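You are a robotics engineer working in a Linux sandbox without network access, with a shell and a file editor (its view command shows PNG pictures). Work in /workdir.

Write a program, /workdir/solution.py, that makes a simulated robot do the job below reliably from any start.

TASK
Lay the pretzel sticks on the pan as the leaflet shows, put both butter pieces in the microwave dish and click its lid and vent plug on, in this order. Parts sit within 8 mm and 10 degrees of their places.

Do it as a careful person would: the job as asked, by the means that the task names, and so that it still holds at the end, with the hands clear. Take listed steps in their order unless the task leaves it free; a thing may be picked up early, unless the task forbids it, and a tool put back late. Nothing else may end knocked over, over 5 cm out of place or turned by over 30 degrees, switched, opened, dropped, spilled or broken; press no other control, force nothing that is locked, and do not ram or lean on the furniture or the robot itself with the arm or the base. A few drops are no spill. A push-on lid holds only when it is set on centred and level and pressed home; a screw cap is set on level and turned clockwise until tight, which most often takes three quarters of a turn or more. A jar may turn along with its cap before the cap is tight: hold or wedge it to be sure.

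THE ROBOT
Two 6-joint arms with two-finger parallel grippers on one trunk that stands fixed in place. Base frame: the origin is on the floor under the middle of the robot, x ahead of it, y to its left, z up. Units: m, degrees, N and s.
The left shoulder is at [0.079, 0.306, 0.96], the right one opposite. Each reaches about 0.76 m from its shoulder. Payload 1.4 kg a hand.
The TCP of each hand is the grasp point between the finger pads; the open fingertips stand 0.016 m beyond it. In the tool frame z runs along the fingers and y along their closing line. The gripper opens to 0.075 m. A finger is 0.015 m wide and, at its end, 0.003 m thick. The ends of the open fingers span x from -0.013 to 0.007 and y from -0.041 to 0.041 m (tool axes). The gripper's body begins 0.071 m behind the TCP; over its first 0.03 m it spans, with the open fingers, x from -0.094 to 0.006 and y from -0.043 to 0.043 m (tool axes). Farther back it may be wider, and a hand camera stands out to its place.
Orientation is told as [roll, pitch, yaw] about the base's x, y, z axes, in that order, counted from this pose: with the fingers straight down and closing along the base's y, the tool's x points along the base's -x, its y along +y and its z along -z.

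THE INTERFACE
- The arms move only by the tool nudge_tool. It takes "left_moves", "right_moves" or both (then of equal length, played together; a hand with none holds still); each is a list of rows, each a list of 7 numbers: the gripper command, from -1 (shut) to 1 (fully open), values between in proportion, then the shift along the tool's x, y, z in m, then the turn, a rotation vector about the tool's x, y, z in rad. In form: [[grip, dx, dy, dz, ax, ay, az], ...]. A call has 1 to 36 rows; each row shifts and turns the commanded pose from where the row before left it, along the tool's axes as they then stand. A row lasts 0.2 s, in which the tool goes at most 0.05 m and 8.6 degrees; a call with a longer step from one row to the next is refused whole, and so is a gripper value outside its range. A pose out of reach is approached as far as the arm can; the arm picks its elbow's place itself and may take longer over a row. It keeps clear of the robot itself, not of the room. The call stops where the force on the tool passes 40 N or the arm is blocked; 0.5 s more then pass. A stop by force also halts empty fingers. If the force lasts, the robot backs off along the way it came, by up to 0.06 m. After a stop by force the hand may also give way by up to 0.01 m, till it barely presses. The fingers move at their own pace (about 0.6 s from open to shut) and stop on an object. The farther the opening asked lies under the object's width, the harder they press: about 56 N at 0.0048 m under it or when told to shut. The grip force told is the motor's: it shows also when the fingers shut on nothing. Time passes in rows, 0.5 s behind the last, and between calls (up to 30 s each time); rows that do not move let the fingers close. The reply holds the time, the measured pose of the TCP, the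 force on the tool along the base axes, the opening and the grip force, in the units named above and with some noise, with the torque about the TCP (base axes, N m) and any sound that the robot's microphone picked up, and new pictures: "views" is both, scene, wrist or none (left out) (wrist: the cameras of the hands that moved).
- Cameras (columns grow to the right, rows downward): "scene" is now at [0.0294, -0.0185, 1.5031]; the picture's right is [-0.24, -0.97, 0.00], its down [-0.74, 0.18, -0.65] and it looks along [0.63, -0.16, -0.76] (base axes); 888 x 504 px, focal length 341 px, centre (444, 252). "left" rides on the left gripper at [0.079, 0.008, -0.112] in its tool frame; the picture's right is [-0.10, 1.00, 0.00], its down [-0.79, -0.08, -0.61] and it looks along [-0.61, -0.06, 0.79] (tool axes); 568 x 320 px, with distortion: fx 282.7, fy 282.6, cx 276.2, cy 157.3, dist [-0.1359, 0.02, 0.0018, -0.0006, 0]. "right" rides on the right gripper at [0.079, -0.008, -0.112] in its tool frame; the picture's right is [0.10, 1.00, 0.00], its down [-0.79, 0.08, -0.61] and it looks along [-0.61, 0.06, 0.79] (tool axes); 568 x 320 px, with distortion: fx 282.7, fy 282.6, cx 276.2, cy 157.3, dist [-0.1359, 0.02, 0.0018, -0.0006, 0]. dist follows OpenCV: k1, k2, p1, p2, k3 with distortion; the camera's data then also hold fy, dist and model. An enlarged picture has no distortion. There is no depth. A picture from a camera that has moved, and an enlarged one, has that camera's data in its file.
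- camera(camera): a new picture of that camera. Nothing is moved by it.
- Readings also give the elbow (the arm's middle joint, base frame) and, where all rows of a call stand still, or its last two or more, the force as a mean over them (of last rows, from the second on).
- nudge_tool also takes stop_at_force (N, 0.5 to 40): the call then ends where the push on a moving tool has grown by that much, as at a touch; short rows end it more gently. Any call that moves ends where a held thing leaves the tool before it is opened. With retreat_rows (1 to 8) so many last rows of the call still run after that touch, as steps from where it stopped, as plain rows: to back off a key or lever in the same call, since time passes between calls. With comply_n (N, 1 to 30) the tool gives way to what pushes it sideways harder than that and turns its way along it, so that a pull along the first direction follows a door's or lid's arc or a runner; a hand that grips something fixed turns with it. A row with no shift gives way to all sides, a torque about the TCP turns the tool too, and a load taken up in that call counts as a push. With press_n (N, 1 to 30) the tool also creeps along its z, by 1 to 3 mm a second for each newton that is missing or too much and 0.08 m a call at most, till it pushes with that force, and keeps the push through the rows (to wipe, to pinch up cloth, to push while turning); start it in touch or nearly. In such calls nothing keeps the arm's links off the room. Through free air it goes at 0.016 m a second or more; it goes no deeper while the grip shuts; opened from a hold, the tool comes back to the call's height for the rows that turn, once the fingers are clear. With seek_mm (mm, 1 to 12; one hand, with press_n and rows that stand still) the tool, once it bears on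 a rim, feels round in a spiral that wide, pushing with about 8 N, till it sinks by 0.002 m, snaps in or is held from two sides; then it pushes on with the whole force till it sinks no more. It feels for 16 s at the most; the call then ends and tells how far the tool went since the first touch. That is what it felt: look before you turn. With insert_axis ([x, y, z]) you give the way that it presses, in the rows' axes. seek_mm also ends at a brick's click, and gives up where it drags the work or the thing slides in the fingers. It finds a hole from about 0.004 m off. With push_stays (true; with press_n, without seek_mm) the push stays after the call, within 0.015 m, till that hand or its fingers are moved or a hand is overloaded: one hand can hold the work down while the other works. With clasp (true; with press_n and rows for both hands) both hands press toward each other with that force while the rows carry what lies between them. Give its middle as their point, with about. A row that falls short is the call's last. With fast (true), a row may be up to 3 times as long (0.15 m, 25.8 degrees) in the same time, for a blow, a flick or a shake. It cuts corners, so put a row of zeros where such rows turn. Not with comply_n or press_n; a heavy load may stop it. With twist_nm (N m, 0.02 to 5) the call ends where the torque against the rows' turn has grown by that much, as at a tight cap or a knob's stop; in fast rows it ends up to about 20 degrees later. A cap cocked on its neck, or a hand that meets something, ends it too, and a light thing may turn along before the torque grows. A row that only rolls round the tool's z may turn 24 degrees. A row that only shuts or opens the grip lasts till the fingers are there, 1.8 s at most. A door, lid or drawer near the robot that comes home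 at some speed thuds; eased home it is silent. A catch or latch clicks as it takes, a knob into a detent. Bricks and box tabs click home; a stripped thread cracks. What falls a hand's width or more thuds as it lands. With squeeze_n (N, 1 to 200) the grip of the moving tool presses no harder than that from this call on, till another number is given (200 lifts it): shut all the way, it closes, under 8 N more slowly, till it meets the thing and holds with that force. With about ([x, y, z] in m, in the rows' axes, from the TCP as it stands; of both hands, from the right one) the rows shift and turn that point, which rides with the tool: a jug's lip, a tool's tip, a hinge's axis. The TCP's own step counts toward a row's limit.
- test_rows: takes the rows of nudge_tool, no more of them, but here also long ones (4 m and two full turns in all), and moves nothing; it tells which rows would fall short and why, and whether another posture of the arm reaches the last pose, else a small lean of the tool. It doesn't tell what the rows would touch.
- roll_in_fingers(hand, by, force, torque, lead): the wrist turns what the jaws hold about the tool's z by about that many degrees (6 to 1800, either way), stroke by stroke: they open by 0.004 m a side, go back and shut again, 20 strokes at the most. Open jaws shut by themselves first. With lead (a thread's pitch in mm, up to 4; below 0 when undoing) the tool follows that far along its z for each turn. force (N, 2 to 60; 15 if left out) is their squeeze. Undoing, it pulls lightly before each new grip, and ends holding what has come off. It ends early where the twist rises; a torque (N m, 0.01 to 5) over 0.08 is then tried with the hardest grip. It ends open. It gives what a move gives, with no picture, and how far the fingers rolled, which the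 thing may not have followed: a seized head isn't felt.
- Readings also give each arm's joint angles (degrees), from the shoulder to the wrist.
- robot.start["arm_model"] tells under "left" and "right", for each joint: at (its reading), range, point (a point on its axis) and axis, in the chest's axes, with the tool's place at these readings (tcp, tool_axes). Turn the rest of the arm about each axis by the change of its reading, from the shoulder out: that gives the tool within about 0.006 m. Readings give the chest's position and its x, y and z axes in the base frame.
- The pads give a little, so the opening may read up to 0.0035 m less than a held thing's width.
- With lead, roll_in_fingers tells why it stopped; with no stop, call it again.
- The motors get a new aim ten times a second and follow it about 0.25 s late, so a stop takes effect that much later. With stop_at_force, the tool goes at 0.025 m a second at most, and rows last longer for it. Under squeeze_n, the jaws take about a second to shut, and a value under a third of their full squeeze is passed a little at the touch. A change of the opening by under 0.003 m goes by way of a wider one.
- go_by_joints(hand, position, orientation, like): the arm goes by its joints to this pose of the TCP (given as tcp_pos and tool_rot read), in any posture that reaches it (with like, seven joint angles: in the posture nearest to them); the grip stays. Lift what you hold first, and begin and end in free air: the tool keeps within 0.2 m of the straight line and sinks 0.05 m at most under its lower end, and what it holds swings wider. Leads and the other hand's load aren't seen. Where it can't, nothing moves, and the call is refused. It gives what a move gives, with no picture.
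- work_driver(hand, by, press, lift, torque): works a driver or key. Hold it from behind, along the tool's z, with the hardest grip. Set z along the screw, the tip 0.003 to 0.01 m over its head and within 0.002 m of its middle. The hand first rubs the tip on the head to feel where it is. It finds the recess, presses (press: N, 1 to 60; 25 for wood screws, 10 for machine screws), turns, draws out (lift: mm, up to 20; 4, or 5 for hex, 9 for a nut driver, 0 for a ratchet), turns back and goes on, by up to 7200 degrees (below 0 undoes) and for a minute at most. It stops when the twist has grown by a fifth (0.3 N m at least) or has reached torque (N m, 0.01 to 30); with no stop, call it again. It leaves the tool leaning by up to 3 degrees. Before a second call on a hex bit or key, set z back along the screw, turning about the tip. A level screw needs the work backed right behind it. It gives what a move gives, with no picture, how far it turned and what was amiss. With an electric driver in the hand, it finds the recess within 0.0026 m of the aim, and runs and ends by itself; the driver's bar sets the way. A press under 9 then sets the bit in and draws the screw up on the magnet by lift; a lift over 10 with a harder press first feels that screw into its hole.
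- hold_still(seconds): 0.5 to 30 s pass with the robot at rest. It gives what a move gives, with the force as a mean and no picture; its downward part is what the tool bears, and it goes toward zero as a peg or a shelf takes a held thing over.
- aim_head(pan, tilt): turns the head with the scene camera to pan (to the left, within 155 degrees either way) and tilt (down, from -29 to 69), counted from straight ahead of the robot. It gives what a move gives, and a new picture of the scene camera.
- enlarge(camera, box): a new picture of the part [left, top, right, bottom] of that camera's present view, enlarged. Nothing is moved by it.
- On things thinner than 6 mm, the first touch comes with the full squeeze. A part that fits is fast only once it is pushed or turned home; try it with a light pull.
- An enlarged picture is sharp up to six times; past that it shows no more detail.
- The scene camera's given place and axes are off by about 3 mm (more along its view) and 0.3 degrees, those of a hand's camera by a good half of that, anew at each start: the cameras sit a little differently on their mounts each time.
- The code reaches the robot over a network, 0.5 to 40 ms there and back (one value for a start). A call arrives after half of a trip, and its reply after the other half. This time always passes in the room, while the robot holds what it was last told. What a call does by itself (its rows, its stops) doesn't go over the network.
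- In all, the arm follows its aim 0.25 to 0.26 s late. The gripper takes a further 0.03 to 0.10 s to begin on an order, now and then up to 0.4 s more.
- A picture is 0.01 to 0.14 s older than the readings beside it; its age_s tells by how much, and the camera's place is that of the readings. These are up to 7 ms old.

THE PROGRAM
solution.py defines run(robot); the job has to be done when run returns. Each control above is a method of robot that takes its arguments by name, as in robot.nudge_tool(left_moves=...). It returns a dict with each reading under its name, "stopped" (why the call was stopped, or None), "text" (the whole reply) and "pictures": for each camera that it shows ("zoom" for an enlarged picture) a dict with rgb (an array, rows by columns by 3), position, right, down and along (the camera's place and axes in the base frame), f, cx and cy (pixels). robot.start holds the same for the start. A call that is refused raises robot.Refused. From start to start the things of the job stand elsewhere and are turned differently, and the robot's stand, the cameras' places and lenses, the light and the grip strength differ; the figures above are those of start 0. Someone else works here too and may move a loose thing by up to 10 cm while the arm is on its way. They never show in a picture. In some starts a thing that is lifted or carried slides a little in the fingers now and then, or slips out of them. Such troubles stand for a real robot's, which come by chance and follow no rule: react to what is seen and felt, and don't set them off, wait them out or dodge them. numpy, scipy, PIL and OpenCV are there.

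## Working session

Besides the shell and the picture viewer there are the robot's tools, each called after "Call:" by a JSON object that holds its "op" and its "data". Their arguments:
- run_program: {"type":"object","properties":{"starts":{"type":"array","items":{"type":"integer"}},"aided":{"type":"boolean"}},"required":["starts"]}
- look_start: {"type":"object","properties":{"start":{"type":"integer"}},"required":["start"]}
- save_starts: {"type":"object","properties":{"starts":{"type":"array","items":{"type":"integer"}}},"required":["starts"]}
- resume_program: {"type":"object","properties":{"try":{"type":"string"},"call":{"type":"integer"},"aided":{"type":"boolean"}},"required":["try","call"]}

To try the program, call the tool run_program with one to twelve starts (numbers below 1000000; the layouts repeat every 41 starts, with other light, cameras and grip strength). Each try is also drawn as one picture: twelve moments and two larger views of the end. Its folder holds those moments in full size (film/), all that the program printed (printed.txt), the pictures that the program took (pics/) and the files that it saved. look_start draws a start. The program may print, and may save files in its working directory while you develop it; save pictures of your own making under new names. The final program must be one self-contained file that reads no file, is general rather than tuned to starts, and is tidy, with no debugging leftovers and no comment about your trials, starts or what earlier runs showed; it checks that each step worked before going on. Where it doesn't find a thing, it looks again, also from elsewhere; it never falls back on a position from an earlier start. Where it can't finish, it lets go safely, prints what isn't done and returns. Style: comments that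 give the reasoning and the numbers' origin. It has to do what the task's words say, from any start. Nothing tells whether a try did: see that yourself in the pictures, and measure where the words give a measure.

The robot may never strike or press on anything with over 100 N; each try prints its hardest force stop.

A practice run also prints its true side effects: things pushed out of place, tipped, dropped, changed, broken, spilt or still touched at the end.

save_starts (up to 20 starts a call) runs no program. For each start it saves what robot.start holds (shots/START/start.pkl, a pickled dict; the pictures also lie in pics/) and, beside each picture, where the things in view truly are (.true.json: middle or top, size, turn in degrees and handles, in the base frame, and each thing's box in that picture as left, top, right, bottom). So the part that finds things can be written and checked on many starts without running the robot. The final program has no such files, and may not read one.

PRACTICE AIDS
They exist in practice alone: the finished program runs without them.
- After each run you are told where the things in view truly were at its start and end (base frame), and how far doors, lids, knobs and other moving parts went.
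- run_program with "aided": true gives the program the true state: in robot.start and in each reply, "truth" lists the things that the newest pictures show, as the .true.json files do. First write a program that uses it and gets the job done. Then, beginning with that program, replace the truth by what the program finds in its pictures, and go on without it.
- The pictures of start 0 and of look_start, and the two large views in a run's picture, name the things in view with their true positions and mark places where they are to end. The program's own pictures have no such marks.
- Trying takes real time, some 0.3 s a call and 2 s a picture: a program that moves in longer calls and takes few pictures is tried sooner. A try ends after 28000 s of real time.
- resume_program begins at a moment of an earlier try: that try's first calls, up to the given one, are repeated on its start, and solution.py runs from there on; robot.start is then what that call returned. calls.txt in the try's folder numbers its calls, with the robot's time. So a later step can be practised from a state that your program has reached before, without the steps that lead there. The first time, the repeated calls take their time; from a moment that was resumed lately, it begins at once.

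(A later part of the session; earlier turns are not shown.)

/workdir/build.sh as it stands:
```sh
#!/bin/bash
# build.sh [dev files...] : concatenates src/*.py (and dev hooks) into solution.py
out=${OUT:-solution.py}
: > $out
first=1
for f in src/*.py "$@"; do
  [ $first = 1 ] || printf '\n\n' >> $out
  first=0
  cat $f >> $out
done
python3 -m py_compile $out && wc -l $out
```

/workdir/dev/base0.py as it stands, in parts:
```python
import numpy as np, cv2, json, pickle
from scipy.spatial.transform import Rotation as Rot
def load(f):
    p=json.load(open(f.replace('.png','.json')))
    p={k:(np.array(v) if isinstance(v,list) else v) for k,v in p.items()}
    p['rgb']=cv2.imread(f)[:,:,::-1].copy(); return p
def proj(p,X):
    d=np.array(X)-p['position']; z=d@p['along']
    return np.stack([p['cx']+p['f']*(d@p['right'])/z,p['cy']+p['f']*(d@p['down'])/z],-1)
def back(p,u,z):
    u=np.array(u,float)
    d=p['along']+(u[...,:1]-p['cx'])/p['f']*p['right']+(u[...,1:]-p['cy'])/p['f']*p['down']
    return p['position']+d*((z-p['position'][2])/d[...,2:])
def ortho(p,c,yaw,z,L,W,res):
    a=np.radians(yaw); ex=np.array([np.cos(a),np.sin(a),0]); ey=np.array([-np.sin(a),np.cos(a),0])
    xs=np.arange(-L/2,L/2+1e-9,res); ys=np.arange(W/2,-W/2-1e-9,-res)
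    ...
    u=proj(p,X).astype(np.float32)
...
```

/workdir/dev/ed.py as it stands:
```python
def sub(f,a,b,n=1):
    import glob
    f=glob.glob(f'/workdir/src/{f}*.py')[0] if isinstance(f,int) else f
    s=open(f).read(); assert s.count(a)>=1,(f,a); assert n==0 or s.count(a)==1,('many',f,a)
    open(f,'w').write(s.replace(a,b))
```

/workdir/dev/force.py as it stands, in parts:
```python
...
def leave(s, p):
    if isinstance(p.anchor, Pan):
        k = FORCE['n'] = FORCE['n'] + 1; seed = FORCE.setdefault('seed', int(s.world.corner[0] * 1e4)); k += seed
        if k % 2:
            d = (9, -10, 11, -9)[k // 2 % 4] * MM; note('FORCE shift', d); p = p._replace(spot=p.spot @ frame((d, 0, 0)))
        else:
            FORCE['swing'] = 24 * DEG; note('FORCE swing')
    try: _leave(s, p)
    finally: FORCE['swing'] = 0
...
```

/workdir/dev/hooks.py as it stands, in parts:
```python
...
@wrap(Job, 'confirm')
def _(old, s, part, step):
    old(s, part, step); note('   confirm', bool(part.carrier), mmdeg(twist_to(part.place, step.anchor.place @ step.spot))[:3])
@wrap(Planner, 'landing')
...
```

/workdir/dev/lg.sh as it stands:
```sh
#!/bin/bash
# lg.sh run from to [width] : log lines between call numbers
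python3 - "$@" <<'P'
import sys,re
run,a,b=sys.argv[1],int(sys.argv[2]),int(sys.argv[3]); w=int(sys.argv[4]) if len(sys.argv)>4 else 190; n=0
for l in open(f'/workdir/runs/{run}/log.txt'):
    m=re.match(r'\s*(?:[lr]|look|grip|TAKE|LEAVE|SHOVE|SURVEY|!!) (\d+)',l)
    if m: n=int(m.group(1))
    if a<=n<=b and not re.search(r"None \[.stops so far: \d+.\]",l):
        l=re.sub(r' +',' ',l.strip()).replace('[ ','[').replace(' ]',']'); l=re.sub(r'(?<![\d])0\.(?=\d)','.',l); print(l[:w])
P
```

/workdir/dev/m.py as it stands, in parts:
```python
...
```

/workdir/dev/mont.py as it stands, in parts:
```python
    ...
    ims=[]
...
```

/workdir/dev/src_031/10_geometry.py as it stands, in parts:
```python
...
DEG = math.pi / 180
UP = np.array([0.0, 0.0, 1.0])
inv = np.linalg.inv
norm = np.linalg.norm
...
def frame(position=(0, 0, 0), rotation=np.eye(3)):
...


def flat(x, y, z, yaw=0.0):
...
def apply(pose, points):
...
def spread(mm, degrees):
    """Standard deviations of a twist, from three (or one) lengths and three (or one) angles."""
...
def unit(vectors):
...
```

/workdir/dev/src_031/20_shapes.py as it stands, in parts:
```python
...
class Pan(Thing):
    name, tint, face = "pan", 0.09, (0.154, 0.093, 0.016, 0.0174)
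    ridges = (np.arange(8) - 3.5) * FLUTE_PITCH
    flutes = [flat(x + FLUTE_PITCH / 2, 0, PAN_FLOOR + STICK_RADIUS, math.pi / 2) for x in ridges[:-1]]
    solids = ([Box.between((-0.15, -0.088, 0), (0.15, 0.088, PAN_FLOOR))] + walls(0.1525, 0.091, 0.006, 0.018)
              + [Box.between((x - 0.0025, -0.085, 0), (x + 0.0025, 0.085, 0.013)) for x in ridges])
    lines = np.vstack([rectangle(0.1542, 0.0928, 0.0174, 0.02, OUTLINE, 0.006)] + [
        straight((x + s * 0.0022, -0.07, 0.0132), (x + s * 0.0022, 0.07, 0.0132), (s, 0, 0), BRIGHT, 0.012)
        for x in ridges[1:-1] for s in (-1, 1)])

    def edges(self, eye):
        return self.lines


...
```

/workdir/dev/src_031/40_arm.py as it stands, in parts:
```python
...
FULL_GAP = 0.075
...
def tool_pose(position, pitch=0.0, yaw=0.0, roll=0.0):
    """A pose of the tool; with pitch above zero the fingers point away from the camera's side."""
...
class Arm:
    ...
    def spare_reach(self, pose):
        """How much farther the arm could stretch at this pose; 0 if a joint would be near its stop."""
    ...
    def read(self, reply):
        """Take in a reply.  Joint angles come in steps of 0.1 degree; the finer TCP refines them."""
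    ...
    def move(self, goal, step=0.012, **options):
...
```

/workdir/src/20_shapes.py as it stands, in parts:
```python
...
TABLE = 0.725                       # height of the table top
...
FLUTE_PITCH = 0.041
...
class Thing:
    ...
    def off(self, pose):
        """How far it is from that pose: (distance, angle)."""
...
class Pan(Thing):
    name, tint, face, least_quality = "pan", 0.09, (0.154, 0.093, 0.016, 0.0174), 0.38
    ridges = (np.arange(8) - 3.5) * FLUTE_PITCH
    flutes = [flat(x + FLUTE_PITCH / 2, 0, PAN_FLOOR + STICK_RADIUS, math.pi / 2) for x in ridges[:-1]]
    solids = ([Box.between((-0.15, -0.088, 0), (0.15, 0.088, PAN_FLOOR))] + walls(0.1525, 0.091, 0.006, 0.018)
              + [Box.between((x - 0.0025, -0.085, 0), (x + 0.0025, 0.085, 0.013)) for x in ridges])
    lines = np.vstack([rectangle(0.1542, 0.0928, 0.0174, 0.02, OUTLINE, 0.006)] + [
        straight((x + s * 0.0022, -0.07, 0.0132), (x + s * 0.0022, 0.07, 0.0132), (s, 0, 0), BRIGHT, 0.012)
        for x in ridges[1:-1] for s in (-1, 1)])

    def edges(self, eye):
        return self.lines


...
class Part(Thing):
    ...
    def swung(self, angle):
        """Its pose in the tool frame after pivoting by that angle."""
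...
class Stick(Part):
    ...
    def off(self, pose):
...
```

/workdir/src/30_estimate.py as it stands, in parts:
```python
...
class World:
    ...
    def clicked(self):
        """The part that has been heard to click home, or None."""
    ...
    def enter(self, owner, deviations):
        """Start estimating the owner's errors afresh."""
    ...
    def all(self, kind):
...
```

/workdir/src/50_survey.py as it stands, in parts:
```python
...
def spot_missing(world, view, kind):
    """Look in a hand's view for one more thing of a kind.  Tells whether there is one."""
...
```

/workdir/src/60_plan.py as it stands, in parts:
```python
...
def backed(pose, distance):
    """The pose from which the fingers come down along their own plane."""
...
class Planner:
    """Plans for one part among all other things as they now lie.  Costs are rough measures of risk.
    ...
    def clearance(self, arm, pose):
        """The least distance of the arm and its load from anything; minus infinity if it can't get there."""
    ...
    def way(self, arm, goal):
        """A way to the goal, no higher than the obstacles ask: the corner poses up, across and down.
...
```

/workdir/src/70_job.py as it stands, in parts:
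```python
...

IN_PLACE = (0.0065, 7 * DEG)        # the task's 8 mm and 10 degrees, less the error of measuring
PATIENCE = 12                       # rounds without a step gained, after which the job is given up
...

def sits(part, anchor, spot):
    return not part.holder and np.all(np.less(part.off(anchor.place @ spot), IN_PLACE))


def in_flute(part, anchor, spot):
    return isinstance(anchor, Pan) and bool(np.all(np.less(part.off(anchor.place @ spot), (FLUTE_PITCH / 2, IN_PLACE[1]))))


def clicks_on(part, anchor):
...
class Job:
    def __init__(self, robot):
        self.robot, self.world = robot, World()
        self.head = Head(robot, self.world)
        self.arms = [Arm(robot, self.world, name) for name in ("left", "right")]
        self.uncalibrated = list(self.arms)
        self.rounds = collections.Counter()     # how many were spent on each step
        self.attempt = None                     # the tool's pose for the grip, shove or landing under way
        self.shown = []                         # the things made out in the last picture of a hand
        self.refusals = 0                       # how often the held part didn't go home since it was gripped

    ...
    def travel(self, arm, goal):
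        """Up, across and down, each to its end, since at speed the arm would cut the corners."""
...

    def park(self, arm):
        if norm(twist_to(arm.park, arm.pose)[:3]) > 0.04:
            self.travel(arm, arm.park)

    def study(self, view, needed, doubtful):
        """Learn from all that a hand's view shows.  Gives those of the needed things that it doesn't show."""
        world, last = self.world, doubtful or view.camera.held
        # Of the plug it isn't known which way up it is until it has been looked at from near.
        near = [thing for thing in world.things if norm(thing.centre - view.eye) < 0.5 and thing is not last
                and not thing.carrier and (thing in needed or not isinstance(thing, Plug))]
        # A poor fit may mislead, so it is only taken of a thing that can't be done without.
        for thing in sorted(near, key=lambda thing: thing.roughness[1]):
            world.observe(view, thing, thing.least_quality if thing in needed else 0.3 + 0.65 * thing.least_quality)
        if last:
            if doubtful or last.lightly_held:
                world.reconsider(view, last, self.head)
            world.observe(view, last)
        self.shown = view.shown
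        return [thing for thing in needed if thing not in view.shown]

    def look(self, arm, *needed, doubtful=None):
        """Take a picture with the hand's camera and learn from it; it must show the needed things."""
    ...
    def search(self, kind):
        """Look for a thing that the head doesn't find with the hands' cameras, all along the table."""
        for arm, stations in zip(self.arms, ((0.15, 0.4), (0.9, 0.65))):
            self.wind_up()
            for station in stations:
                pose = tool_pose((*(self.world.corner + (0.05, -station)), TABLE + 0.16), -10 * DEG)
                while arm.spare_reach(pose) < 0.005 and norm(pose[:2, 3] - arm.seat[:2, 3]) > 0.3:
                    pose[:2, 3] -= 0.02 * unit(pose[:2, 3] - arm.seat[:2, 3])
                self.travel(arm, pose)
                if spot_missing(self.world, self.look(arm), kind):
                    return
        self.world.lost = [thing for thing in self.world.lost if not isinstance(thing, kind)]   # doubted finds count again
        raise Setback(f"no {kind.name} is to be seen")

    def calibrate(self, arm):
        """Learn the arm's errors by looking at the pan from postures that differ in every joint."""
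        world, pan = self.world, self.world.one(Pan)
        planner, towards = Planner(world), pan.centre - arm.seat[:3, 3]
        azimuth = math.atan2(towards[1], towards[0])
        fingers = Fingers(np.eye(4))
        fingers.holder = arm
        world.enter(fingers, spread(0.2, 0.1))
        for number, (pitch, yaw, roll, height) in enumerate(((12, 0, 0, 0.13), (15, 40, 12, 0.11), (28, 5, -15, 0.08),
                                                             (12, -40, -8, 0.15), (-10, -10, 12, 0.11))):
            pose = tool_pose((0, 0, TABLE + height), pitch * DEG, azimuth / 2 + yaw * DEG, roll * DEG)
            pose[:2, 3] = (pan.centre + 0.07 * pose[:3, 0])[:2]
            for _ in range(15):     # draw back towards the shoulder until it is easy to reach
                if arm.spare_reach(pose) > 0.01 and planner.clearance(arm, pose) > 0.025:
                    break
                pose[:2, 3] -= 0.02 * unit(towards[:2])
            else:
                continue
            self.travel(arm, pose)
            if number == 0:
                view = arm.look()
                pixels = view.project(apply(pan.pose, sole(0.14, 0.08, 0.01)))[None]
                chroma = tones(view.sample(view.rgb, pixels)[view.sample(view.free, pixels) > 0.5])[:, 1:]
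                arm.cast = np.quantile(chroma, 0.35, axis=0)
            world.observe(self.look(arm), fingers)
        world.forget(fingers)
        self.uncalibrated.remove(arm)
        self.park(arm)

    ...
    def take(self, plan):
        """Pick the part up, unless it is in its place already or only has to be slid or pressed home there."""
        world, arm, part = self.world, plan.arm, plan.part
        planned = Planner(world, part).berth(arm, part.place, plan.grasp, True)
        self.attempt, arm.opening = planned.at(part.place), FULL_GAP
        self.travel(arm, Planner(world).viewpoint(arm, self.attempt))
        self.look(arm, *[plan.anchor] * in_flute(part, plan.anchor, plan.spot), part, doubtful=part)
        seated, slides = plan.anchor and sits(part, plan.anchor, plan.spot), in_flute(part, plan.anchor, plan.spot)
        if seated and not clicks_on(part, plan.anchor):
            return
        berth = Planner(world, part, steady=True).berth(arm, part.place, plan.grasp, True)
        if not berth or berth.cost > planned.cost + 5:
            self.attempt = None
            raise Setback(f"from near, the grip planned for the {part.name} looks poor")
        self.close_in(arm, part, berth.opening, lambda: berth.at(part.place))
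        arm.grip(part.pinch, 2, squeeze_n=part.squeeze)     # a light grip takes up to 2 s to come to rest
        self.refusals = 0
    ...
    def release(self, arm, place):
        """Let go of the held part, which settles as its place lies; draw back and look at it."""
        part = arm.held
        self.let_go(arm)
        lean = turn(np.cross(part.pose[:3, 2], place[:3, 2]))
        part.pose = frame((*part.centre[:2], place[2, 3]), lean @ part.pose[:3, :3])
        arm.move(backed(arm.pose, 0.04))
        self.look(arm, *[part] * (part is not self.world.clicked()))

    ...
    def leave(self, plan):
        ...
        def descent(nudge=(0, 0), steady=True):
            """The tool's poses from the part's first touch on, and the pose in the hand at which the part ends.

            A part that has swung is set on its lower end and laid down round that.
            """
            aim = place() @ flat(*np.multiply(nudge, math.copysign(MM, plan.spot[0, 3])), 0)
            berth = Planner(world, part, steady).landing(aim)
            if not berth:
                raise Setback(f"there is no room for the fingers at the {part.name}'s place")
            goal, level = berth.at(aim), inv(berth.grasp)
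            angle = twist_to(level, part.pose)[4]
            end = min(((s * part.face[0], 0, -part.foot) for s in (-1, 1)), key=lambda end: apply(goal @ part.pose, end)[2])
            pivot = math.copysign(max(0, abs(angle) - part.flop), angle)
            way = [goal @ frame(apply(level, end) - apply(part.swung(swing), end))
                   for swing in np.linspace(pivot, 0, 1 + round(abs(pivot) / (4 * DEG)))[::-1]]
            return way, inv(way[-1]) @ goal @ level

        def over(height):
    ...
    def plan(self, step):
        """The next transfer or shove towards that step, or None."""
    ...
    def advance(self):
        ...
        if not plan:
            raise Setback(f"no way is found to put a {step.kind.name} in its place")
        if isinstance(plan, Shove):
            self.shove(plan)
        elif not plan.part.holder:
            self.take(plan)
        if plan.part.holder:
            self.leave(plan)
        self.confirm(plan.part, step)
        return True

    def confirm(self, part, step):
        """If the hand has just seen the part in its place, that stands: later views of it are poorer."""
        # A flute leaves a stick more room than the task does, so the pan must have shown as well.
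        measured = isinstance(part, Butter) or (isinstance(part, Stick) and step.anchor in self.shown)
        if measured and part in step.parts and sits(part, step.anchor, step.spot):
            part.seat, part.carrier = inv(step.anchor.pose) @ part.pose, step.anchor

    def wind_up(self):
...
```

Call:
{"op": "run_program", "data": {"starts": [41,75,76,77,78,79], "aided": true}}

```text
start 41: the program ran to its end; ended at 775 s after 311 calls; force stops 0; side effects: none; picture: runs/032_start41/film.png
truly, at the start (base frame, m): fluted pan middle [0.531, -0.096, 0.734], turned -91.0 degrees; salted pretzel stick middle [0.465, 0.412, 0.751], turned 12.0 degrees; rye pretzel stick middle [0.533, 0.212, 0.751], turned -1.0 degrees; salted pretzel stick middle [0.535, 0.353, 0.751], turned -1.0 degrees; rye pretzel stick middle [0.415, 0.302, 0.746], turned -1.0 degrees; salted pretzel stick middle [0.381, -0.075, 0.737], turned 97.0 degrees; rye pretzel stick middle [0.525, 0.156, 0.751], turned 172.0 degrees; salted pretzel stick middle [0.534, 0.259, 0.751], turned 0.0 degrees; microwave dish middle [0.496, -0.404, 0.748], turned -92.0 degrees; whole butter stick middle [0.396, -0.437, 0.747], turned -95.0 degrees; half butter stick middle [0.391, -0.332, 0.747], turned 82.0 degrees; microwave dish lid middle [0.595, -0.405, 0.737], turned -90.0 degrees; vent plug middle [0.33, -0.319, 0.736], turned 46.0 degrees; plug rest middle [0.377, -0.21, 0.731], turned -90.0 degrees; butter board middle [0.399, -0.392, 0.728], turned -95.0 degrees; dough board middle [0.532, 0.259, 0.732], turned -90.0 degrees
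truly, at the end (base frame, m): fluted pan middle [0.531, -0.096, 0.734], turned -91.0 degrees; salted pretzel stick middle [0.526, -0.055, 0.741], turned -1.0 degrees; rye pretzel stick middle [0.525, -0.014, 0.741], turned -1.0 degrees; salted pretzel stick middle [0.531, -0.139, 0.741], turned -1.0 degrees; rye pretzel stick middle [0.531, -0.095, 0.741], turned -1.0 degrees; salted pretzel stick middle [0.528, -0.219, 0.741], turned -2.0 degrees; rye pretzel stick middle [0.535, -0.181, 0.741], turned 179.0 degrees; salted pretzel stick middle [0.533, 0.026, 0.741], turned -1.0 degrees; microwave dish middle [0.496, -0.404, 0.748], turned -92.0 degrees; whole butter stick middle [0.396, -0.437, 0.747], turned -95.0 degrees; half butter stick middle [0.391, -0.332, 0.747], turned 82.0 degrees; microwave dish lid middle [0.595, -0.405, 0.737], turned -90.0 degrees; vent plug middle [0.33, -0.319, 0.736], turned 46.0 degrees; caddy handle middle [0.392, -0.655, 0.751], turned 0.0 degrees; butter board middle [0.399, -0.392, 0.728], turned -95.0 degrees; caddy slat middle [0.447, -0.65, 0.753], turned -90.0 degrees
Setback: the pan is not where it was expected
All done.

start 75: the program ran to its end; ended at 842 s after 363 calls; force stops 0; side effects: none; picture: runs/032_start75/film.png
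truly, at the start (base frame, m): fluted pan middle [0.566, -0.117, 0.734], turned -90.0 degrees; salted pretzel stick middle [0.563, 0.394, 0.751], turned 0.0 degrees; rye pretzel stick middle [0.563, 0.206, 0.751], turned -1.0 degrees; salted pretzel stick middle [0.44, 0.342, 0.737], turned -85.0 degrees; rye pretzel stick middle [0.558, 0.3, 0.751], turned 1.0 degrees; salted pretzel stick middle [0.558, 0.159, 0.751], turned 1.0 degrees; rye pretzel stick middle [0.567, 0.112, 0.751], turned -1.0 degrees; salted pretzel stick middle [0.42, 0.166, 0.737], turned 80.0 degrees; microwave dish middle [0.55, -0.425, 0.748], turned 87.0 degrees; whole butter stick middle [0.433, -0.375, 0.747], turned 49.0 degrees; half butter stick middle [0.426, -0.085, 0.741], turned -128.0 degrees; microwave dish lid middle [0.645, -0.405, 0.737], turned -90.0 degrees; vent plug middle [0.425, -0.003, 0.736], turned 155.0 degrees; plug rest middle [0.427, -0.21, 0.731], turned -90.0 degrees; dough board middle [0.563, 0.253, 0.732], turned -90.0 degrees; butter board middle [0.456, -0.411, 0.728], turned -91.0 degrees
truly, at the end (base frame, m): fluted pan middle [0.567, -0.116, 0.734], turned -90.0 degrees; salted pretzel stick middle [0.569, -0.076, 0.741], turned 0.0 degrees; rye pretzel stick middle [0.565, -0.119, 0.741], turned 0.0 degrees; salted pretzel stick middle [0.562, -0.158, 0.741], turned -180.0 degrees; rye pretzel stick middle [0.568, -0.034, 0.741], turned 0.0 degrees; salted pretzel stick middle [0.567, 0.006, 0.741], turned 0.0 degrees; rye pretzel stick middle [0.568, -0.196, 0.741], turned 179.0 degrees; salted pretzel stick middle [0.565, -0.237, 0.741], turned 0.0 degrees; microwave dish middle [0.55, -0.425, 0.748], turned 87.0 degrees; whole butter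 stick middle [0.433, -0.375, 0.747], turned 49.0 degrees; half butter stick middle [0.426, -0.085, 0.741], turned -128.0 degrees; microwave dish lid middle [0.645, -0.405, 0.737], turned -90.0 degrees; vent plug middle [0.425, -0.003, 0.736], turned 155.0 degrees; caddy handle middle [0.442, -0.655, 0.751], turned 0.0 degrees; butter board middle [0.456, -0.411, 0.728], turned -91.0 degrees; caddy slat middle [0.497, -0.65, 0.753], turned -90.0 degrees
All done.

start 76: the program ran to its end; ended at 909 s after 381 calls; force stops 0; side effects: none; picture: runs/032_start76/film.png
truly, at the start (base frame, m): fluted pan middle [0.577, -0.155, 0.734], turned -89.0 degrees; salted pretzel stick middle [0.565, 0.346, 0.751], turned 1.0 degrees; rye pretzel stick middle [0.57, 0.158, 0.751], turned 0.0 degrees; salted pretzel stick middle [0.57, 0.299, 0.751], turned 0.0 degrees; rye pretzel stick middle [0.562, 0.252, 0.751], turned 2.0 degrees; salted pretzel stick middle [0.484, 0.061, 0.751], turned 1.0 degrees; rye pretzel stick middle [0.424, -0.047, 0.737], turned 85.0 degrees; salted pretzel stick middle [0.571, 0.205, 0.751], turned 1.0 degrees; microwave dish middle [0.54, -0.462, 0.748], turned -88.0 degrees; whole butter stick middle [0.435, -0.466, 0.747], turned -64.0 degrees; half butter stick middle [0.424, -0.353, 0.747], turned 149.0 degrees; microwave dish lid middle [0.641, -0.43, 0.737], turned -91.0 degrees; vent plug middle [0.452, -0.153, 0.736], turned 161.0 degrees; plug rest middle [0.427, -0.26, 0.731], turned -90.0 degrees; butter board middle [0.447, -0.451, 0.728], turned -88.0 degrees; dough board middle [0.568, 0.205, 0.732], turned -89.0 degrees
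truly, at the end (base frame, m): fluted pan middle [0.577, -0.155, 0.734], turned -89.0 degrees; salted pretzel stick middle [0.573, -0.032, 0.741], turned 1.0 degrees; rye pretzel stick middle [0.57, -0.155, 0.741], turned -179.0 degrees; salted pretzel stick middle [0.579, -0.116, 0.741], turned -179.0 degrees; rye pretzel stick middle [0.576, -0.074, 0.741], turned 1.0 degrees; salted pretzel stick middle [0.579, -0.276, 0.741], turned 1.0 degrees; rye pretzel stick middle [0.578, -0.239, 0.741], turned 1.0 degrees; salted pretzel stick middle [0.573, -0.196, 0.741], turned -179.0 degrees; microwave dish middle [0.54, -0.462, 0.748], turned -88.0 degrees; whole butter stick middle [0.435, -0.466, 0.747], turned -64.0 degrees; half butter stick middle [0.424, -0.353, 0.747], turned 149.0 degrees; microwave dish lid middle [0.641, -0.43, 0.737], turned -91.0 degrees; vent plug middle [0.452, -0.153, 0.736], turned 161.0 degrees; butter board middle [0.447, -0.451, 0.728], turned -88.0 degrees; caddy handle middle [0.442, -0.705, 0.751], turned 0.0 degrees; plug rest middle [0.427, -0.26, 0.731], turned -90.0 degrees
Setback: the right arm stopped in row 1 (right hand): the held thing left the tool; the commanded pose is now the measured one
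All done.

start 77: the program ran to its end; ended at 806 s after 335 calls; force stops 0; side effects: none; picture: runs/032_start77/film.png
truly, at the start (base frame, m): fluted pan middle [0.532, -0.075, 0.734], turned -91.0 degrees; salted pretzel stick middle [0.525, 0.425, 0.751], turned 2.0 degrees; rye pretzel stick middle [0.538, 0.222, 0.751], turned 12.0 degrees; salted pretzel stick middle [0.53, 0.378, 0.751], turned 1.0 degrees; rye pretzel stick middle [0.522, 0.331, 0.751], turned 3.0 degrees; salted pretzel stick middle [0.373, 0.225, 0.737], turned -94.0 degrees; rye pretzel stick middle [0.537, 0.143, 0.751], turned 1.0 degrees; salted pretzel stick middle [0.531, 0.284, 0.751], turned 1.0 degrees; microwave dish middle [0.49, -0.355, 0.748], turned -90.0 degrees; whole butter stick middle [0.38, -0.432, 0.747], turned 151.0 degrees; half butter stick middle [0.337, -0.287, 0.741], turned 92.0 degrees; microwave dish lid middle [0.601, -0.371, 0.737], turned -83.0 degrees; vent plug middle [0.347, 0.035, 0.736], turned -67.0 degrees; plug rest middle [0.377, -0.16, 0.731], turned -90.0 degrees; dough board middle [0.529, 0.284, 0.732], turned -88.0 degrees; butter board middle [0.39, -0.355, 0.728], turned -90.0 degrees
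truly, at the end (base frame, m): fluted pan middle [0.533, -0.075, 0.734], turned -91.0 degrees; salted pretzel stick middle [0.526, -0.115, 0.741], turned -2.0 degrees; rye pretzel stick middle [0.527, -0.074, 0.741], turned -2.0 degrees; salted pretzel stick middle [0.529, 0.048, 0.741], turned -2.0 degrees; rye pretzel stick middle [0.537, 0.008, 0.741], turned -1.0 degrees; salted pretzel stick middle [0.53, -0.196, 0.741], turned 177.0 degrees; rye pretzel stick middle [0.53, -0.157, 0.741], turned -2.0 degrees; salted pretzel stick middle [0.536, -0.033, 0.741], turned -1.0 degrees; microwave dish middle [0.49, -0.355, 0.748], turned -90.0 degrees; whole butter stick middle [0.38, -0.432, 0.747], turned 151.0 degrees; half butter stick middle [0.337, -0.287, 0.741], turned 92.0 degrees; microwave dish lid middle [0.601, -0.371, 0.737], turned -83.0 degrees; vent plug middle [0.347, 0.035, 0.736], turned -67.0 degrees; caddy handle middle [0.392, -0.605, 0.751], turned 0.0 degrees; butter board middle [0.39, -0.355, 0.728], turned -90.0 degrees; caddy slat middle [0.447, -0.6, 0.753], turned -90.0 degrees
Setback: the right arm stopped in row 10 (right hand): the held thing left the tool; the commanded pose is now the measured one
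All done.

start 78: the program ran to its end; ended at 810 s after 306 calls; force stops 0; side effects: none; picture: runs/032_start78/film.png
truly, at the start (base frame, m): fluted pan middle [0.485, -0.066, 0.734], turned -88.0 degrees; salted pretzel stick middle [0.324, 0.362, 0.737], turned 80.0 degrees; rye pretzel stick middle [0.427, 0.244, 0.751], turned -5.0 degrees; salted pretzel stick middle [0.498, 0.426, 0.751], turned 11.0 degrees; rye pretzel stick middle [0.428, 0.339, 0.751], turned -3.0 degrees; salted pretzel stick middle [0.418, 0.198, 0.751], turned -3.0 degrees; rye pretzel stick middle [0.311, 0.14, 0.737], turned -93.0 degrees; salted pretzel stick middle [0.432, 0.291, 0.751], turned -5.0 degrees; microwave dish middle [0.443, -0.361, 0.748], turned -86.0 degrees; whole butter stick middle [0.341, -0.391, 0.747], turned -89.0 degrees; half butter stick middle [0.323, -0.253, 0.747], turned -48.0 degrees; microwave dish lid middle [0.545, -0.355, 0.737], turned -90.0 degrees; vent plug middle [0.314, -0.023, 0.736], turned 94.0 degrees; plug rest middle [0.327, -0.16, 0.731], turned -90.0 degrees; butter board middle [0.34, -0.346, 0.728], turned -89.0 degrees; dough board middle [0.429, 0.291, 0.732], turned -94.0 degrees
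truly, at the end (base frame, m): fluted pan middle [0.486, -0.067, 0.734], turned -88.0 degrees; salted pretzel stick middle [0.478, 0.056, 0.741], turned 1.0 degrees; rye pretzel stick middle [0.487, -0.15, 0.741], turned 2.0 degrees; salted pretzel stick middle [0.488, -0.108, 0.741], turned 2.0 degrees; rye pretzel stick middle [0.486, -0.067, 0.741], turned 2.0 degrees; salted pretzel stick middle [0.489, -0.188, 0.741], turned 1.0 degrees; rye pretzel stick middle [0.481, 0.014, 0.741], turned 3.0 degrees; salted pretzel stick middle [0.477, -0.026, 0.741], turned 2.0 degrees; microwave dish middle [0.443, -0.361, 0.748], turned -86.0 degrees; whole butter stick middle [0.341, -0.391, 0.747], turned -89.0 degrees; half butter stick middle [0.323, -0.253, 0.747], turned -48.0 degrees; microwave dish lid middle [0.545, -0.355, 0.737], turned -90.0 degrees; vent plug middle [0.314, -0.023, 0.736], turned 94.0 degrees; caddy handle middle [0.342, -0.605, 0.751], turned 0.0 degrees; caddy slat middle [0.397, -0.6, 0.753], turned -90.0 degrees; butter board middle [0.34, -0.346, 0.728], turned -89.0 degrees
Setback: the left arm can't reach that far
All done.

start 79: the program ran to its end; ended at 780 s after 305 calls; force stops 0; side effects: none; picture: runs/032_start79/film.png
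truly, at the start (base frame, m): fluted pan middle [0.478, -0.169, 0.734], turned -92.0 degrees; salted pretzel stick middle [0.481, 0.328, 0.751], turned -3.0 degrees; rye pretzel stick middle [0.474, 0.14, 0.751], turned -3.0 degrees; salted pretzel stick middle [0.483, 0.281, 0.751], turned -4.0 degrees; rye pretzel stick middle [0.472, 0.235, 0.751], turned -2.0 degrees; salted pretzel stick middle [0.466, 0.094, 0.751], turned -1.0 degrees; rye pretzel stick middle [0.473, 0.046, 0.751], turned -3.0 degrees; salted pretzel stick middle [0.312, 0.139, 0.737], turned 78.0 degrees; microwave dish middle [0.438, -0.467, 0.748], turned -82.0 degrees; whole butter stick middle [0.303, -0.446, 0.746], turned -105.0 degrees; half butter stick middle [0.331, -0.09, 0.741], turned 20.0 degrees; microwave dish lid middle [0.542, -0.456, 0.737], turned -90.0 degrees; vent plug middle [0.289, -0.338, 0.736], turned -52.0 degrees; plug rest middle [0.327, -0.26, 0.731], turned -90.0 degrees; dough board middle [0.475, 0.187, 0.732], turned -93.0 degrees; butter board middle [0.34, -0.455, 0.728], turned -90.0 degrees
truly, at the end (base frame, m): fluted pan middle [0.478, -0.169, 0.734], turned -92.0 degrees; salted pretzel stick middle [0.481, -0.129, 0.741], turned -4.0 degrees; rye pretzel stick middle [0.482, -0.169, 0.741], turned -2.0 degrees; salted pretzel stick middle [0.479, -0.046, 0.741], turned -2.0 degrees; rye pretzel stick middle [0.484, -0.087, 0.741], turned -3.0 degrees; salted pretzel stick middle [0.481, -0.21, 0.741], turned -2.0 degrees; rye pretzel stick middle [0.478, -0.25, 0.741], turned -3.0 degrees; salted pretzel stick middle [0.473, -0.29, 0.741], turned -4.0 degrees; microwave dish middle [0.438, -0.467, 0.748], turned -82.0 degrees; whole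 butter stick middle [0.303, -0.446, 0.746], turned -105.0 degrees; half butter stick middle [0.331, -0.09, 0.741], turned 20.0 degrees; microwave dish lid middle [0.542, -0.456, 0.737], turned -90.0 degrees; vent plug middle [0.289, -0.338, 0.736], turned -52.0 degrees; butter board middle [0.34, -0.455, 0.728], turned -90.0 degrees; caddy handle middle [0.342, -0.705, 0.751], turned 0.0 degrees; plug rest middle [0.327, -0.26, 0.731], turned -90.0 degrees
Setback: the right arm stopped in row 9 (right hand): the held thing left the tool; the commanded pose is now the measured one
All done.
```

```bash
cd /workdir; cat > dev/conf.py <<'E'
"""conf.py run... : at each confirm, estimated and true lengthwise offset"""
exec(open('/workdir/dev/lib.py').read())
for run in sys.argv[1:]:
    R,V=pickle.load(open(f'{run}/rec.pkl','rb')); R={r[0]:r for r in R}; V={v['n']:v for v in V}; out=[]; how=''
    for l in open(f'{run}/log.txt'):
        m=re.match(r'\s*look (\d+)',l)
        if m: n=int(m.group(1))
        m=re.match(r'(TAKE|LEAVE) \d+ (.*?) stick.* (pan|None|dish) \((\S+)',l)
        if m: how='T' if l[0]=='T' else 'L'; f=float(m.group(4)); ok=m.group(3)=='pan'
        if 'grip' in l and 'squeeze_n' in l and how=='T': how='S'
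        if 'swing' in l and 'berth' in l and abs(float(l.split()[-1]))>5: how='W'+l.split()[-1]
        if 'confirm' in l and ok:
            v=V[n]; T=R[n][3]['truth']; tp=[t for t in T if t['name']=='fluted pan'][0]; ep=[t[1] for t in v['things'] if t[0]=='Pan'][0]
            P=flat(*tp['centre'][:2],TABLE,tp['yaw']*DEG)
            if P[:3,0]@ep[:3,0]<0: P=P@flat(0,0,0,math.pi)
            t=min((apply(inv(P),t['centre'])-(f,0,.0155) for t in T if 'pretzel' in t['name']),key=norm)*1e3
            e=min((apply(inv(ep),p[:3,3])-(f,0,.0155) for k,p,h in v['things'] if 'Stick' in k),key=norm)*1e3
            out.append('%d%s%s e(%.0f %.0f %.0f) t(%.0f %.0f)%s'%(n,how,'+' if 'True' in l else '-',*e,*t[:2],'!' if 'True' in l and norm(t[:2])>7 else ''))
    print(run[5:],*out,sep=' | ')
E
python3 dev/conf.py runs/032_start*
```

```text
032_start41 | 57L- e(2 8 1) t(1 9) | 77S+ e(2 -0 2) t(1 1) | 114W12- e(-3 -10 0) t(-1 -1) | 121T+ e(-4 -3 -1) t(-1 -1) | 148W24- e(-0 0 -0) t(-0 6) | 154T+ e(-0 4 -1) t(-0 6) | 180L- e(-2 11 1) t(-0 10) | 203S+ e(-3 -0 1) t(-1 0) | 230W-24+ e(-5 -1 2) t(-3 -5) | 257L- e(-3 -10 1) t(-1 -7) | 279S+ e(3 -1 1) t(1 0) | 306W24+ e(0 0 -0) t(-0 7)!
032_start75 | 55L- e(2 10 0) t(0 11) | 76S+ e(4 2 -0) t(2 3) | 127W24+ e(3 -0 0) t(-0 5) | 153L- e(2 -9 0) t(-1 -8) | 173S+ e(2 -1 1) t(0 -1) | 199L+ e(-0 -0 0) t(-1 0) | 253L- e(3 13 -1) t(-0 13) | 275S+ e(2 -1 0) t(2 -1) | 307L+ e(-3 1 -0) t(-3 2) | 337L- e(3 -9 0) t(-0 -9) | 357S+ e(2 -1 1) t(-0 -1)
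032_start76 | 55L- e(-0 9 0) t(0 10) | 74S+ e(3 0 2) t(2 0) | 125W24+ e(3 1 0) t(0 6) | 194S+ e(1 -1 1) t(-2 -2) | 224L+ e(0 2 0) t(0 2) | 251L- e(-1 11 -0) t(-2 12) | 272S+ e(-4 0 -2) t(-2 0) | 329W24+ e(-0 2 -1) t(0 7) | 356L- e(-2 -8 0) t(-2 -6) | 375S+ e(-1 -0 -1) t(-1 -0)
032_start77 | 57L- e(-0 10 -0) t(1 10) | 79S+ e(2 0 1) t(2 1) | 108L+ e(-0 1 -0) t(1 5) | 140L- e(1 -9 0) t(1 -8) | 161S+ e(3 -1 1) t(1 -3) | 186W24+ e(0 1 -1) t(-0 6) | 218L- e(-0 10 -1) t(-0 12) | 238S+ e(2 0 -0) t(-0 1) | 265W24+ e(0 1 -0) t(1 5) | 293L- e(3 -10 0) t(-1 -10) | 329S+ e(3 -2 2) t(1 -3)
032_start78 | 59L- e(0 8 2) t(-1 8) | 79S+ e(2 -0 2) t(2 0) | 114L- e(0 -10 1) t(1 -11) | 134S+ e(-1 0 2) t(-0 -1) | 158W24+ e(-0 1 -1) t(0 8)! | 189W-72- e(-0 9 1) t(0 4) | 195T+ e(0 6 2) t(0 4) | 222L+ e(-2 -0 1) t(-1 2) | 250L- e(3 -9 -1) t(1 -7) | 269S+ e(2 0 -1) t(0 0) | 301W24+ e(-1 -1 -0) t(-1 2)
032_start79 | 54L- e(-0 9 0) t(1 10) | 72S+ e(2 -1 3) t(2 1) | 101W-24+ e(3 -1 1) t(0 -4) | 124L- e(-0 -10 0) t(-1 -10) | 143S+ e(1 -0 3) t(-1 -2) | 166W24+ e(-3 -1 1) t(-0 4) | 190L- e(2 11 0) t(-0 11) | 227S+ e(2 -1 4) t(1 -3) | 254W-24+ e(3 0 1) t(-1 -4) | 278L- e(3 -8 -0) t(0 -9) | 299S+ e(2 -1 -0) t(0 -3)
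```

```bash
cd /workdir; python3 dev/m.py 2 700 32_41:306,154 32_78:158 32_77:108; dev/lg.sh 032_start78 152 158 200 | grep look; dev/lg.sh 032_start77 100 108 200; grep -B8 "can't reach" runs/032_start78/log.txt | cut -c1-200
```

```text
look 153 d [.3 .1 -.1 0. -0. -0.] | Pan 123/.67/.9, DB 24/.71/1.0, SS 41/.70/1.0 | held [.2 0. 0. -0. -0. -.1]
look 158 d [-.3 -.4 -.5 -.1 .1 -0.] | Pan 129/.70/1.5, Lid 25/.74/1.3, SS 48/.48/1.2
l 100 n1 (.527 -.113 .769 p40 y-1 r0) miss [1. -1.1 .9 -.1 -0. -.1] F [5.7 -5.5 -2.] gap 22.8
l 101 n1 (.527 -.113 .769 p40 y-1 r0) miss [.2 -.2 3.8 .1 .1 .1] F [-2.5 3.4 -1.3] gap 22.8
l 102 n1 (.527 -.113 .769 p40 y-1 r0) miss [.9 -.7 1.6 -.2 -.1 -0.] F [.8 -1.7 -.9] gap 22.8
l 103 n1 (.527 -.113 .769 p40 y-1 r0) miss [.7 -.2 2. -.1 -0. 0.] F [-7.5 7.7 -.5] gap 22.8
l 104 n5 (.527 -.113 .756 p40 y-1 r0) miss [-.8 1.4 -4.2 .1 .1 -0.] F [1.6 -2.4 -.9] gap 22.8 {'push': 0}
l 105 n2 (.527 -.113 .756 p40 y-1 r0) miss [-.4 .7 .5 .1 .1 -.1] F [-3.3 4.3 .6] gap 22.8 {'push': 0}
grip 106 (.0315,) {} gap 31.8 .1
l 107 n5 (.530 -.115 .804 p40 y-1 r-1) miss [.8 -1.3 10.9 -.6 -.7 -0.] F [-3.3 3.1 .4] gap 31.8
look 108 d [-2. 0. -.1 0. .2 -.2] | Pan 160/.76/3.1, Lid 91/.75/1.6, Dish 26/.91/1.5, SS 44/.48/1.4
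left at [-.9 -.1 -.5]
confirm True [-.9 -.1 -.5]
   grip 92 (0.02, 2) {'squeeze_n': 2.0} gap 23.8 2.7
   l 93 n3 (0.491 0.423 0.784 p36 y11 r0) miss [-2.1 -0.6 -2.7 -0.2  0.5 -0. ] F [-0.5  0.6 -2.1] gap 23.5 
   look 94 d [-1.9  0.5 -1.5  0.1  0.3  0.1] | DB 30/0.76/5.0, RS 36/0.50/1.0, SS 39/0.45/1.8 | held [-491.8  189.4 -733.1    0.7 -148.    -0.7]
FORCE swing
LEAVE 94 salted stick pan (-0.041 0.000 0.015 y90 t0) pivot 0
   l 95 n30 (0.478 -0.100 0.830 p11 y5 r-16) miss [-1.   2.2 -3.3  0.4  0.2  0.2] F [-7.3  5.6 -1.5] gap 23.8 
   look 98 d [ 0.1  1.1  1.  -0.1 -0.2 -0.1] | xPan 146/0.31/4.4, xLid 140/0.11/2.3, xDish 53/0.08/3.9, SS 38/0.71/3.4, Pan 149/0.73/3.8, Lid 149/0.83/3.0, Dish 48/0.95/0.7, SS 38/0.69/2.8 | held [ 0.
   berth c20.2 lean 16 lift 7.5 swing -24
SETBACK the left arm can't reach that far
```

View /tmp/m.png

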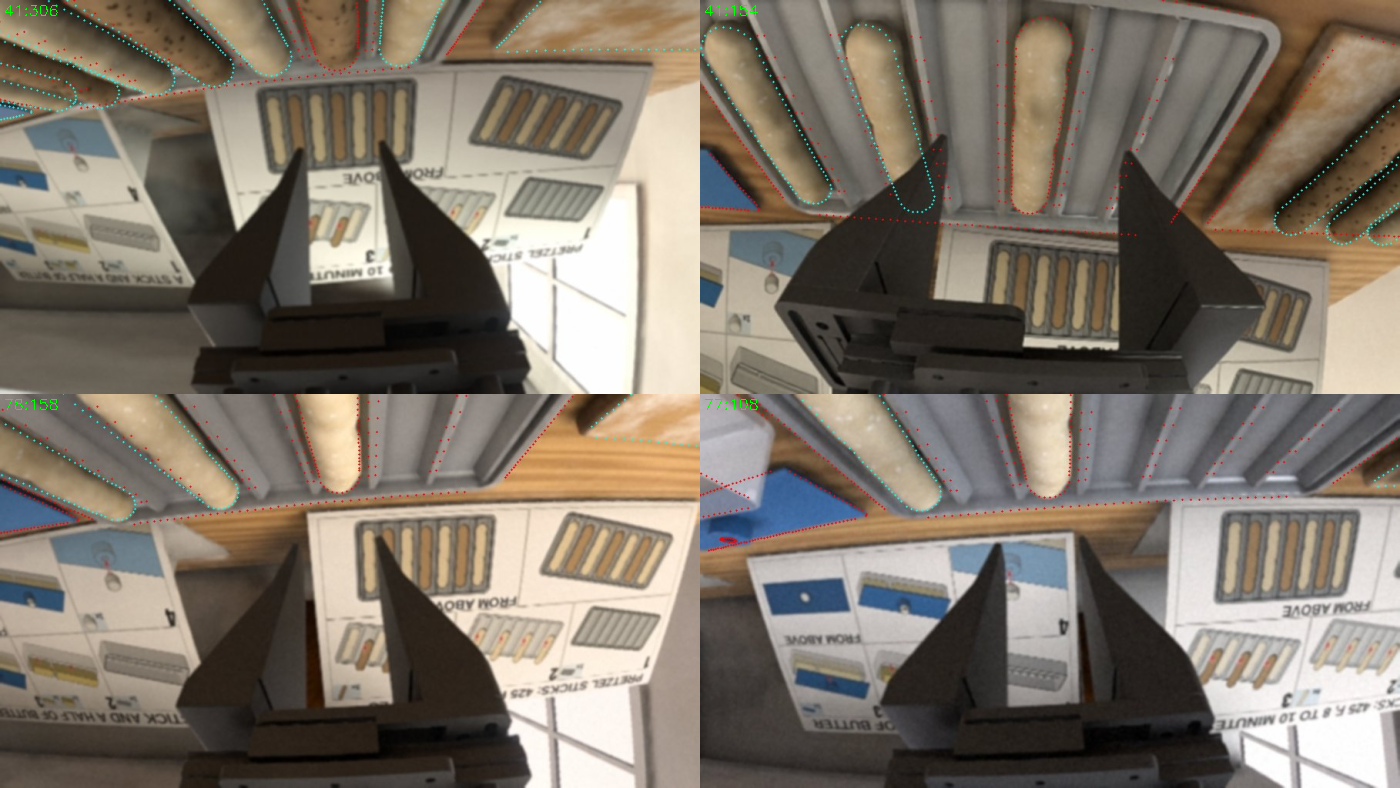

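```bash
cd /workdir; cat > /tmp/e.py <<'E'
exec(open('/workdir/dev/ed.py').read())
sub(70,'''        self.shown = view.shown
''','')
sub(70,'''        self.shown = []                         # the things made out in the last picture of a hand
''','')
sub(70,'''        self.confirm(plan.part, step)
        return True

    def confirm(self, part, step):
        """If the hand has just seen the part in its place, that stands: later views of it are poorer."""
        # A flute leaves a stick more room than the task does, so the pan must have shown as well.
        measured = isinstance(part, Butter) or (isinstance(part, Stick) and step.anchor in self.shown)
        if measured and part in step.parts and sits(part, step.anchor, step.spot):
            part.seat, part.carrier = inv(step.anchor.pose) @ part.pose, step.anchor
''','''        if plan.part in step.parts and not clicks_on(plan.part, step.anchor):
            self.confirm(plan.arm, plan.part, step)
        return True

    def confirm(self, arm, part, step):
        """If the hand sees the part in its place, that stands: later, chance views of it are poorer."""
        # A flute leaves a stick more room along it than the task does.  To measure that, both its ends must show.
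        if in_flute(part, step.anchor, step.spot):
            x, y, _ = part.centre - arm.seat[:3, 3]
            pose = tool_pose(part.centre + 0.1 * UP - 0.06 * unit(np.array([x, y, 0])), 20 * DEG, math.atan2(y, x))
            arm.opening = FULL_GAP
            self.approach(arm, pose)
            self.look(arm, step.anchor, part)
        if sits(part, step.anchor, step.spot):
            part.seat, part.carrier = inv(step.anchor.pose) @ part.pose, step.anchor
''')
sub(70,'''    def park(self, arm):
''','''    def approach(self, arm, pose):
        """Go to look from that pose, or from as much nearer the shoulder as is easy.  Tells whether it went."""
        planner, inward = Planner(self.world), unit((arm.seat[:3, 3] - pose[:3, 3]) * (1, 1, 0))
        for distance in np.arange(0, 0.3, 0.02):
            goal = frame(distance * inward) @ pose
            if arm.spare_reach(goal) > 0.01 and planner.clearance(arm, goal) > 0.025:
                self.travel(arm, goal)
                return True
        return False

    def park(self, arm):
''')
sub(70,'''                while arm.spare_reach(pose) < 0.005 and norm(pose[:2, 3] - arm.seat[:2, 3]) > 0.3:
                    pose[:2, 3] -= 0.02 * unit(pose[:2, 3] - arm.seat[:2, 3])
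                self.travel(arm, pose)
                if spot_missing(self.world, self.look(arm), kind):
''','''                if self.approach(arm, pose) and spot_missing(self.world, self.look(arm), kind):
''')
sub(70,'''        planner, towards = Planner(world), pan.centre - arm.seat[:3, 3]
        azimuth = math.atan2(towards[1], towards[0])
''','''        x, y, _ = pan.centre - arm.seat[:3, 3]
''')
sub(70,'''azimuth / 2 + yaw * DEG, roll * DEG)''','''math.atan2(y, x) / 2 + yaw * DEG, roll * DEG)''')
sub(70,'''            for _ in range(15):     # draw back towards the shoulder until it is easy to reach
                if arm.spare_reach(pose) > 0.01 and planner.clearance(arm, pose) > 0.025:
                    break
                pose[:2, 3] -= 0.02 * unit(towards[:2])
            else:
                continue
            self.travel(arm, pose)
''','''            if not self.approach(arm, pose):
                continue
''')
sub(70,'''def sits(part, anchor, spot):
    return not part.holder and np.all(np.less(part.off(anchor.place @ spot), IN_PLACE))


def in_flute(part, anchor, spot):
    return isinstance(anchor, Pan) and bool(np.all(np.less(part.off(anchor.place @ spot), (FLUTE_PITCH / 2, IN_PLACE[1]))))
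''','''def sits(part, anchor, spot, within=IN_PLACE):
    if anchor is None or part.holder:
        return False
    distance, angle = part.off(anchor.place @ spot)
    return bool(distance < within and angle < IN_LINE)


def in_flute(part, anchor, spot):
    return isinstance(anchor, Pan) and sits(part, anchor, spot, FLUTE_PITCH / 2)
''')
sub(70,'''IN_PLACE = (0.0065, 7 * DEG)        #''','''IN_PLACE, IN_LINE = 0.0063, 7 * DEG #''')
sub(70,'''        seated, slides = plan.anchor and sits(part, plan.anchor, plan.spot), in_flute(part, plan.anchor, plan.spot)
''','''        slides = in_flute(part, plan.anchor, plan.spot)
        seated = sits(part, plan.anchor, plan.spot, 0.7 * IN_PLACE if slides else IN_PLACE)
''')
sub(70,'''            return way, inv(way[-1]) @ goal @ level
''','''            # What it then has to fall, its middle falls straight down.
            shift = frame((goal @ level - way[-1] @ part.swung(pivot))[:3, 3] * (1, 1, 0))
            return [shift @ pose for pose in way], inv(shift @ way[-1]) @ goal @ level
''')
sub(70,'''        arm.move(backed(arm.pose, 0.04))
        self.look(arm, *[part]''','''        if isinstance(part, Stick):
            self.world.enter(part, spread((3, 3, 0.5), (1, 1, 3)))
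        arm.move(backed(arm.pose, 0.04))
        self.look(arm, *[part]''')
sub('/workdir/dev/hooks.py','''def _(old, s, part, step):
    old(s, part, step);''','''def _(old, s, arm, part, step):
    old(s, arm, part, step);''')
sub('/workdir/dev/force.py',"if k % 2:","if k % 3 == 0:")
E
python3 /tmp/e.py; sed -n 1,22p src/70_job.py; grep -n "IN_PLACE" src/*.py; grep -B12 -A3 "pan is not" runs/032_start41/log.txt | cut -c1-200 | tail -8
```

```text
# ---------------------------------------------------------------------------------------------
# The job
# ---------------------------------------------------------------------------------------------

IN_PLACE, IN_LINE = 0.0063, 7 * DEG # the task's 8 mm and 10 degrees, less the error of measuring
PATIENCE = 12                       # rounds without a step gained, after which the job is given up

# One of `parts` has to go to `spot`, a pose on `anchor`.
Step = collections.namedtuple("Step", "kind parts anchor spot")


def sits(part, anchor, spot, within=IN_PLACE):
    if anchor is None or part.holder:
        return False
    distance, angle = part.off(anchor.place @ spot)
    return bool(distance < within and angle < IN_LINE)


def in_flute(part, anchor, spot):
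    return isinstance(anchor, Pan) and sits(part, anchor, spot, FLUTE_PITCH / 2)


src/70_job.py:5:IN_PLACE, IN_LINE = 0.0063, 7 * DEG # the task's 8 mm and 10 degrees, less the error of measuring
src/70_job.py:12:def sits(part, anchor, spot, within=IN_PLACE):
src/70_job.py:145:        seated = sits(part, plan.anchor, plan.spot, 0.7 * IN_PLACE if slides else IN_PLACE)
   look 93 d [ 0.8 -1.3 -1.4 -0.4  0.1 -0. ] | DB 20/0.51/3.9, xSS 34/0.39/1.1, SS 51/0.65/2.6, RS 25/0.67/0.4, RS 21/0.44/1.2, SS 38/0.38/1.4 | held [-530.4  216.5 -733.7   -4.6 -142.8    2.2]
FORCE swing
LEAVE 93 salted stick pan (-0.041 0.000 0.015 y90 t0) pivot 1
   l 94 n29 (0.524 -0.134 0.804 p38 y12 r-21) miss [-1.5 -0.7  2.3  0.3  0.4 -0.2] F [-1.2  1.5  0.8] gap 22.6 
SETBACK the pan is not where it was expected
   look 98 d [-1.9 -0.1 -2.2  0.2  0.2 -0.2] | xPan 134/0.32/5.3, Lid 100/0.61/4.0, Dish 34/0.85/0.7, SS 39/0.61/5.1, xPan 114/0.24/1.8, Lid 99/0.61/0.9, Dish 34/0.85/0.6, SS 39/0.61/4.9 | held [ 0.5 
   l 100 n3 (0.521 -0.129 0.823 p38 y11 r-20) miss [ -5.8   1.2 -10.5   1.2   1.2  -0.1] F [ 2.9 -3.2 -1.4] gap 22.6 
   l 101 n26 (0.351 0.041 0.804 p40 y-90 r0) miss [ 0.4  1.6  2.3  0.1 -0.7  0.6] F [ 2.7 -2.3 -1.7] gap 22.6 
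```

```bash
cd /workdir; cat > /tmp/e.py <<'E'
exec(open('/workdir/dev/ed.py').read())
sub(20,'''    name, tint, face, least_quality = "pan", 0.09, (0.154, 0.093, 0.016, 0.0174), 0.38
''','''    name, tint, face = "pan", 0.09, (0.154, 0.093, 0.016, 0.0174)
''')
sub(70,'''        if isinstance(part, Stick):
            self.world.enter(part, spread((3, 3, 0.5), (1, 1, 3)))
        arm.move(backed(arm.pose, 0.04))
        self.look(arm, *[part] * (part is not self.world.clicked()))
''','''        arm.move(backed(arm.pose, 0.04))
        if isinstance(part, Stick):     # from here, too little of it would show
            self.world.enter(part, spread((3, 3, 0.5), (1, 1, 3)))
        else:
            self.look(arm, *[part] * (part is not self.world.clicked()))
''')
sub(70,'''IN_PLACE, IN_LINE = 0.0063, 7 * DEG # the task's 8 mm and 10 degrees, less the error of measuring
PATIENCE = 12                       # rounds''','''IN_PLACE, IN_LINE = 0.0063, 7 * DEG     # the task's 8 mm and 10 degrees, less the error of measuring
PATIENCE = 12                           # rounds''')
E
python3 /tmp/e.py; ./build.sh dev/hooks.py dev/force.py
```

```text
2460 solution.py
```

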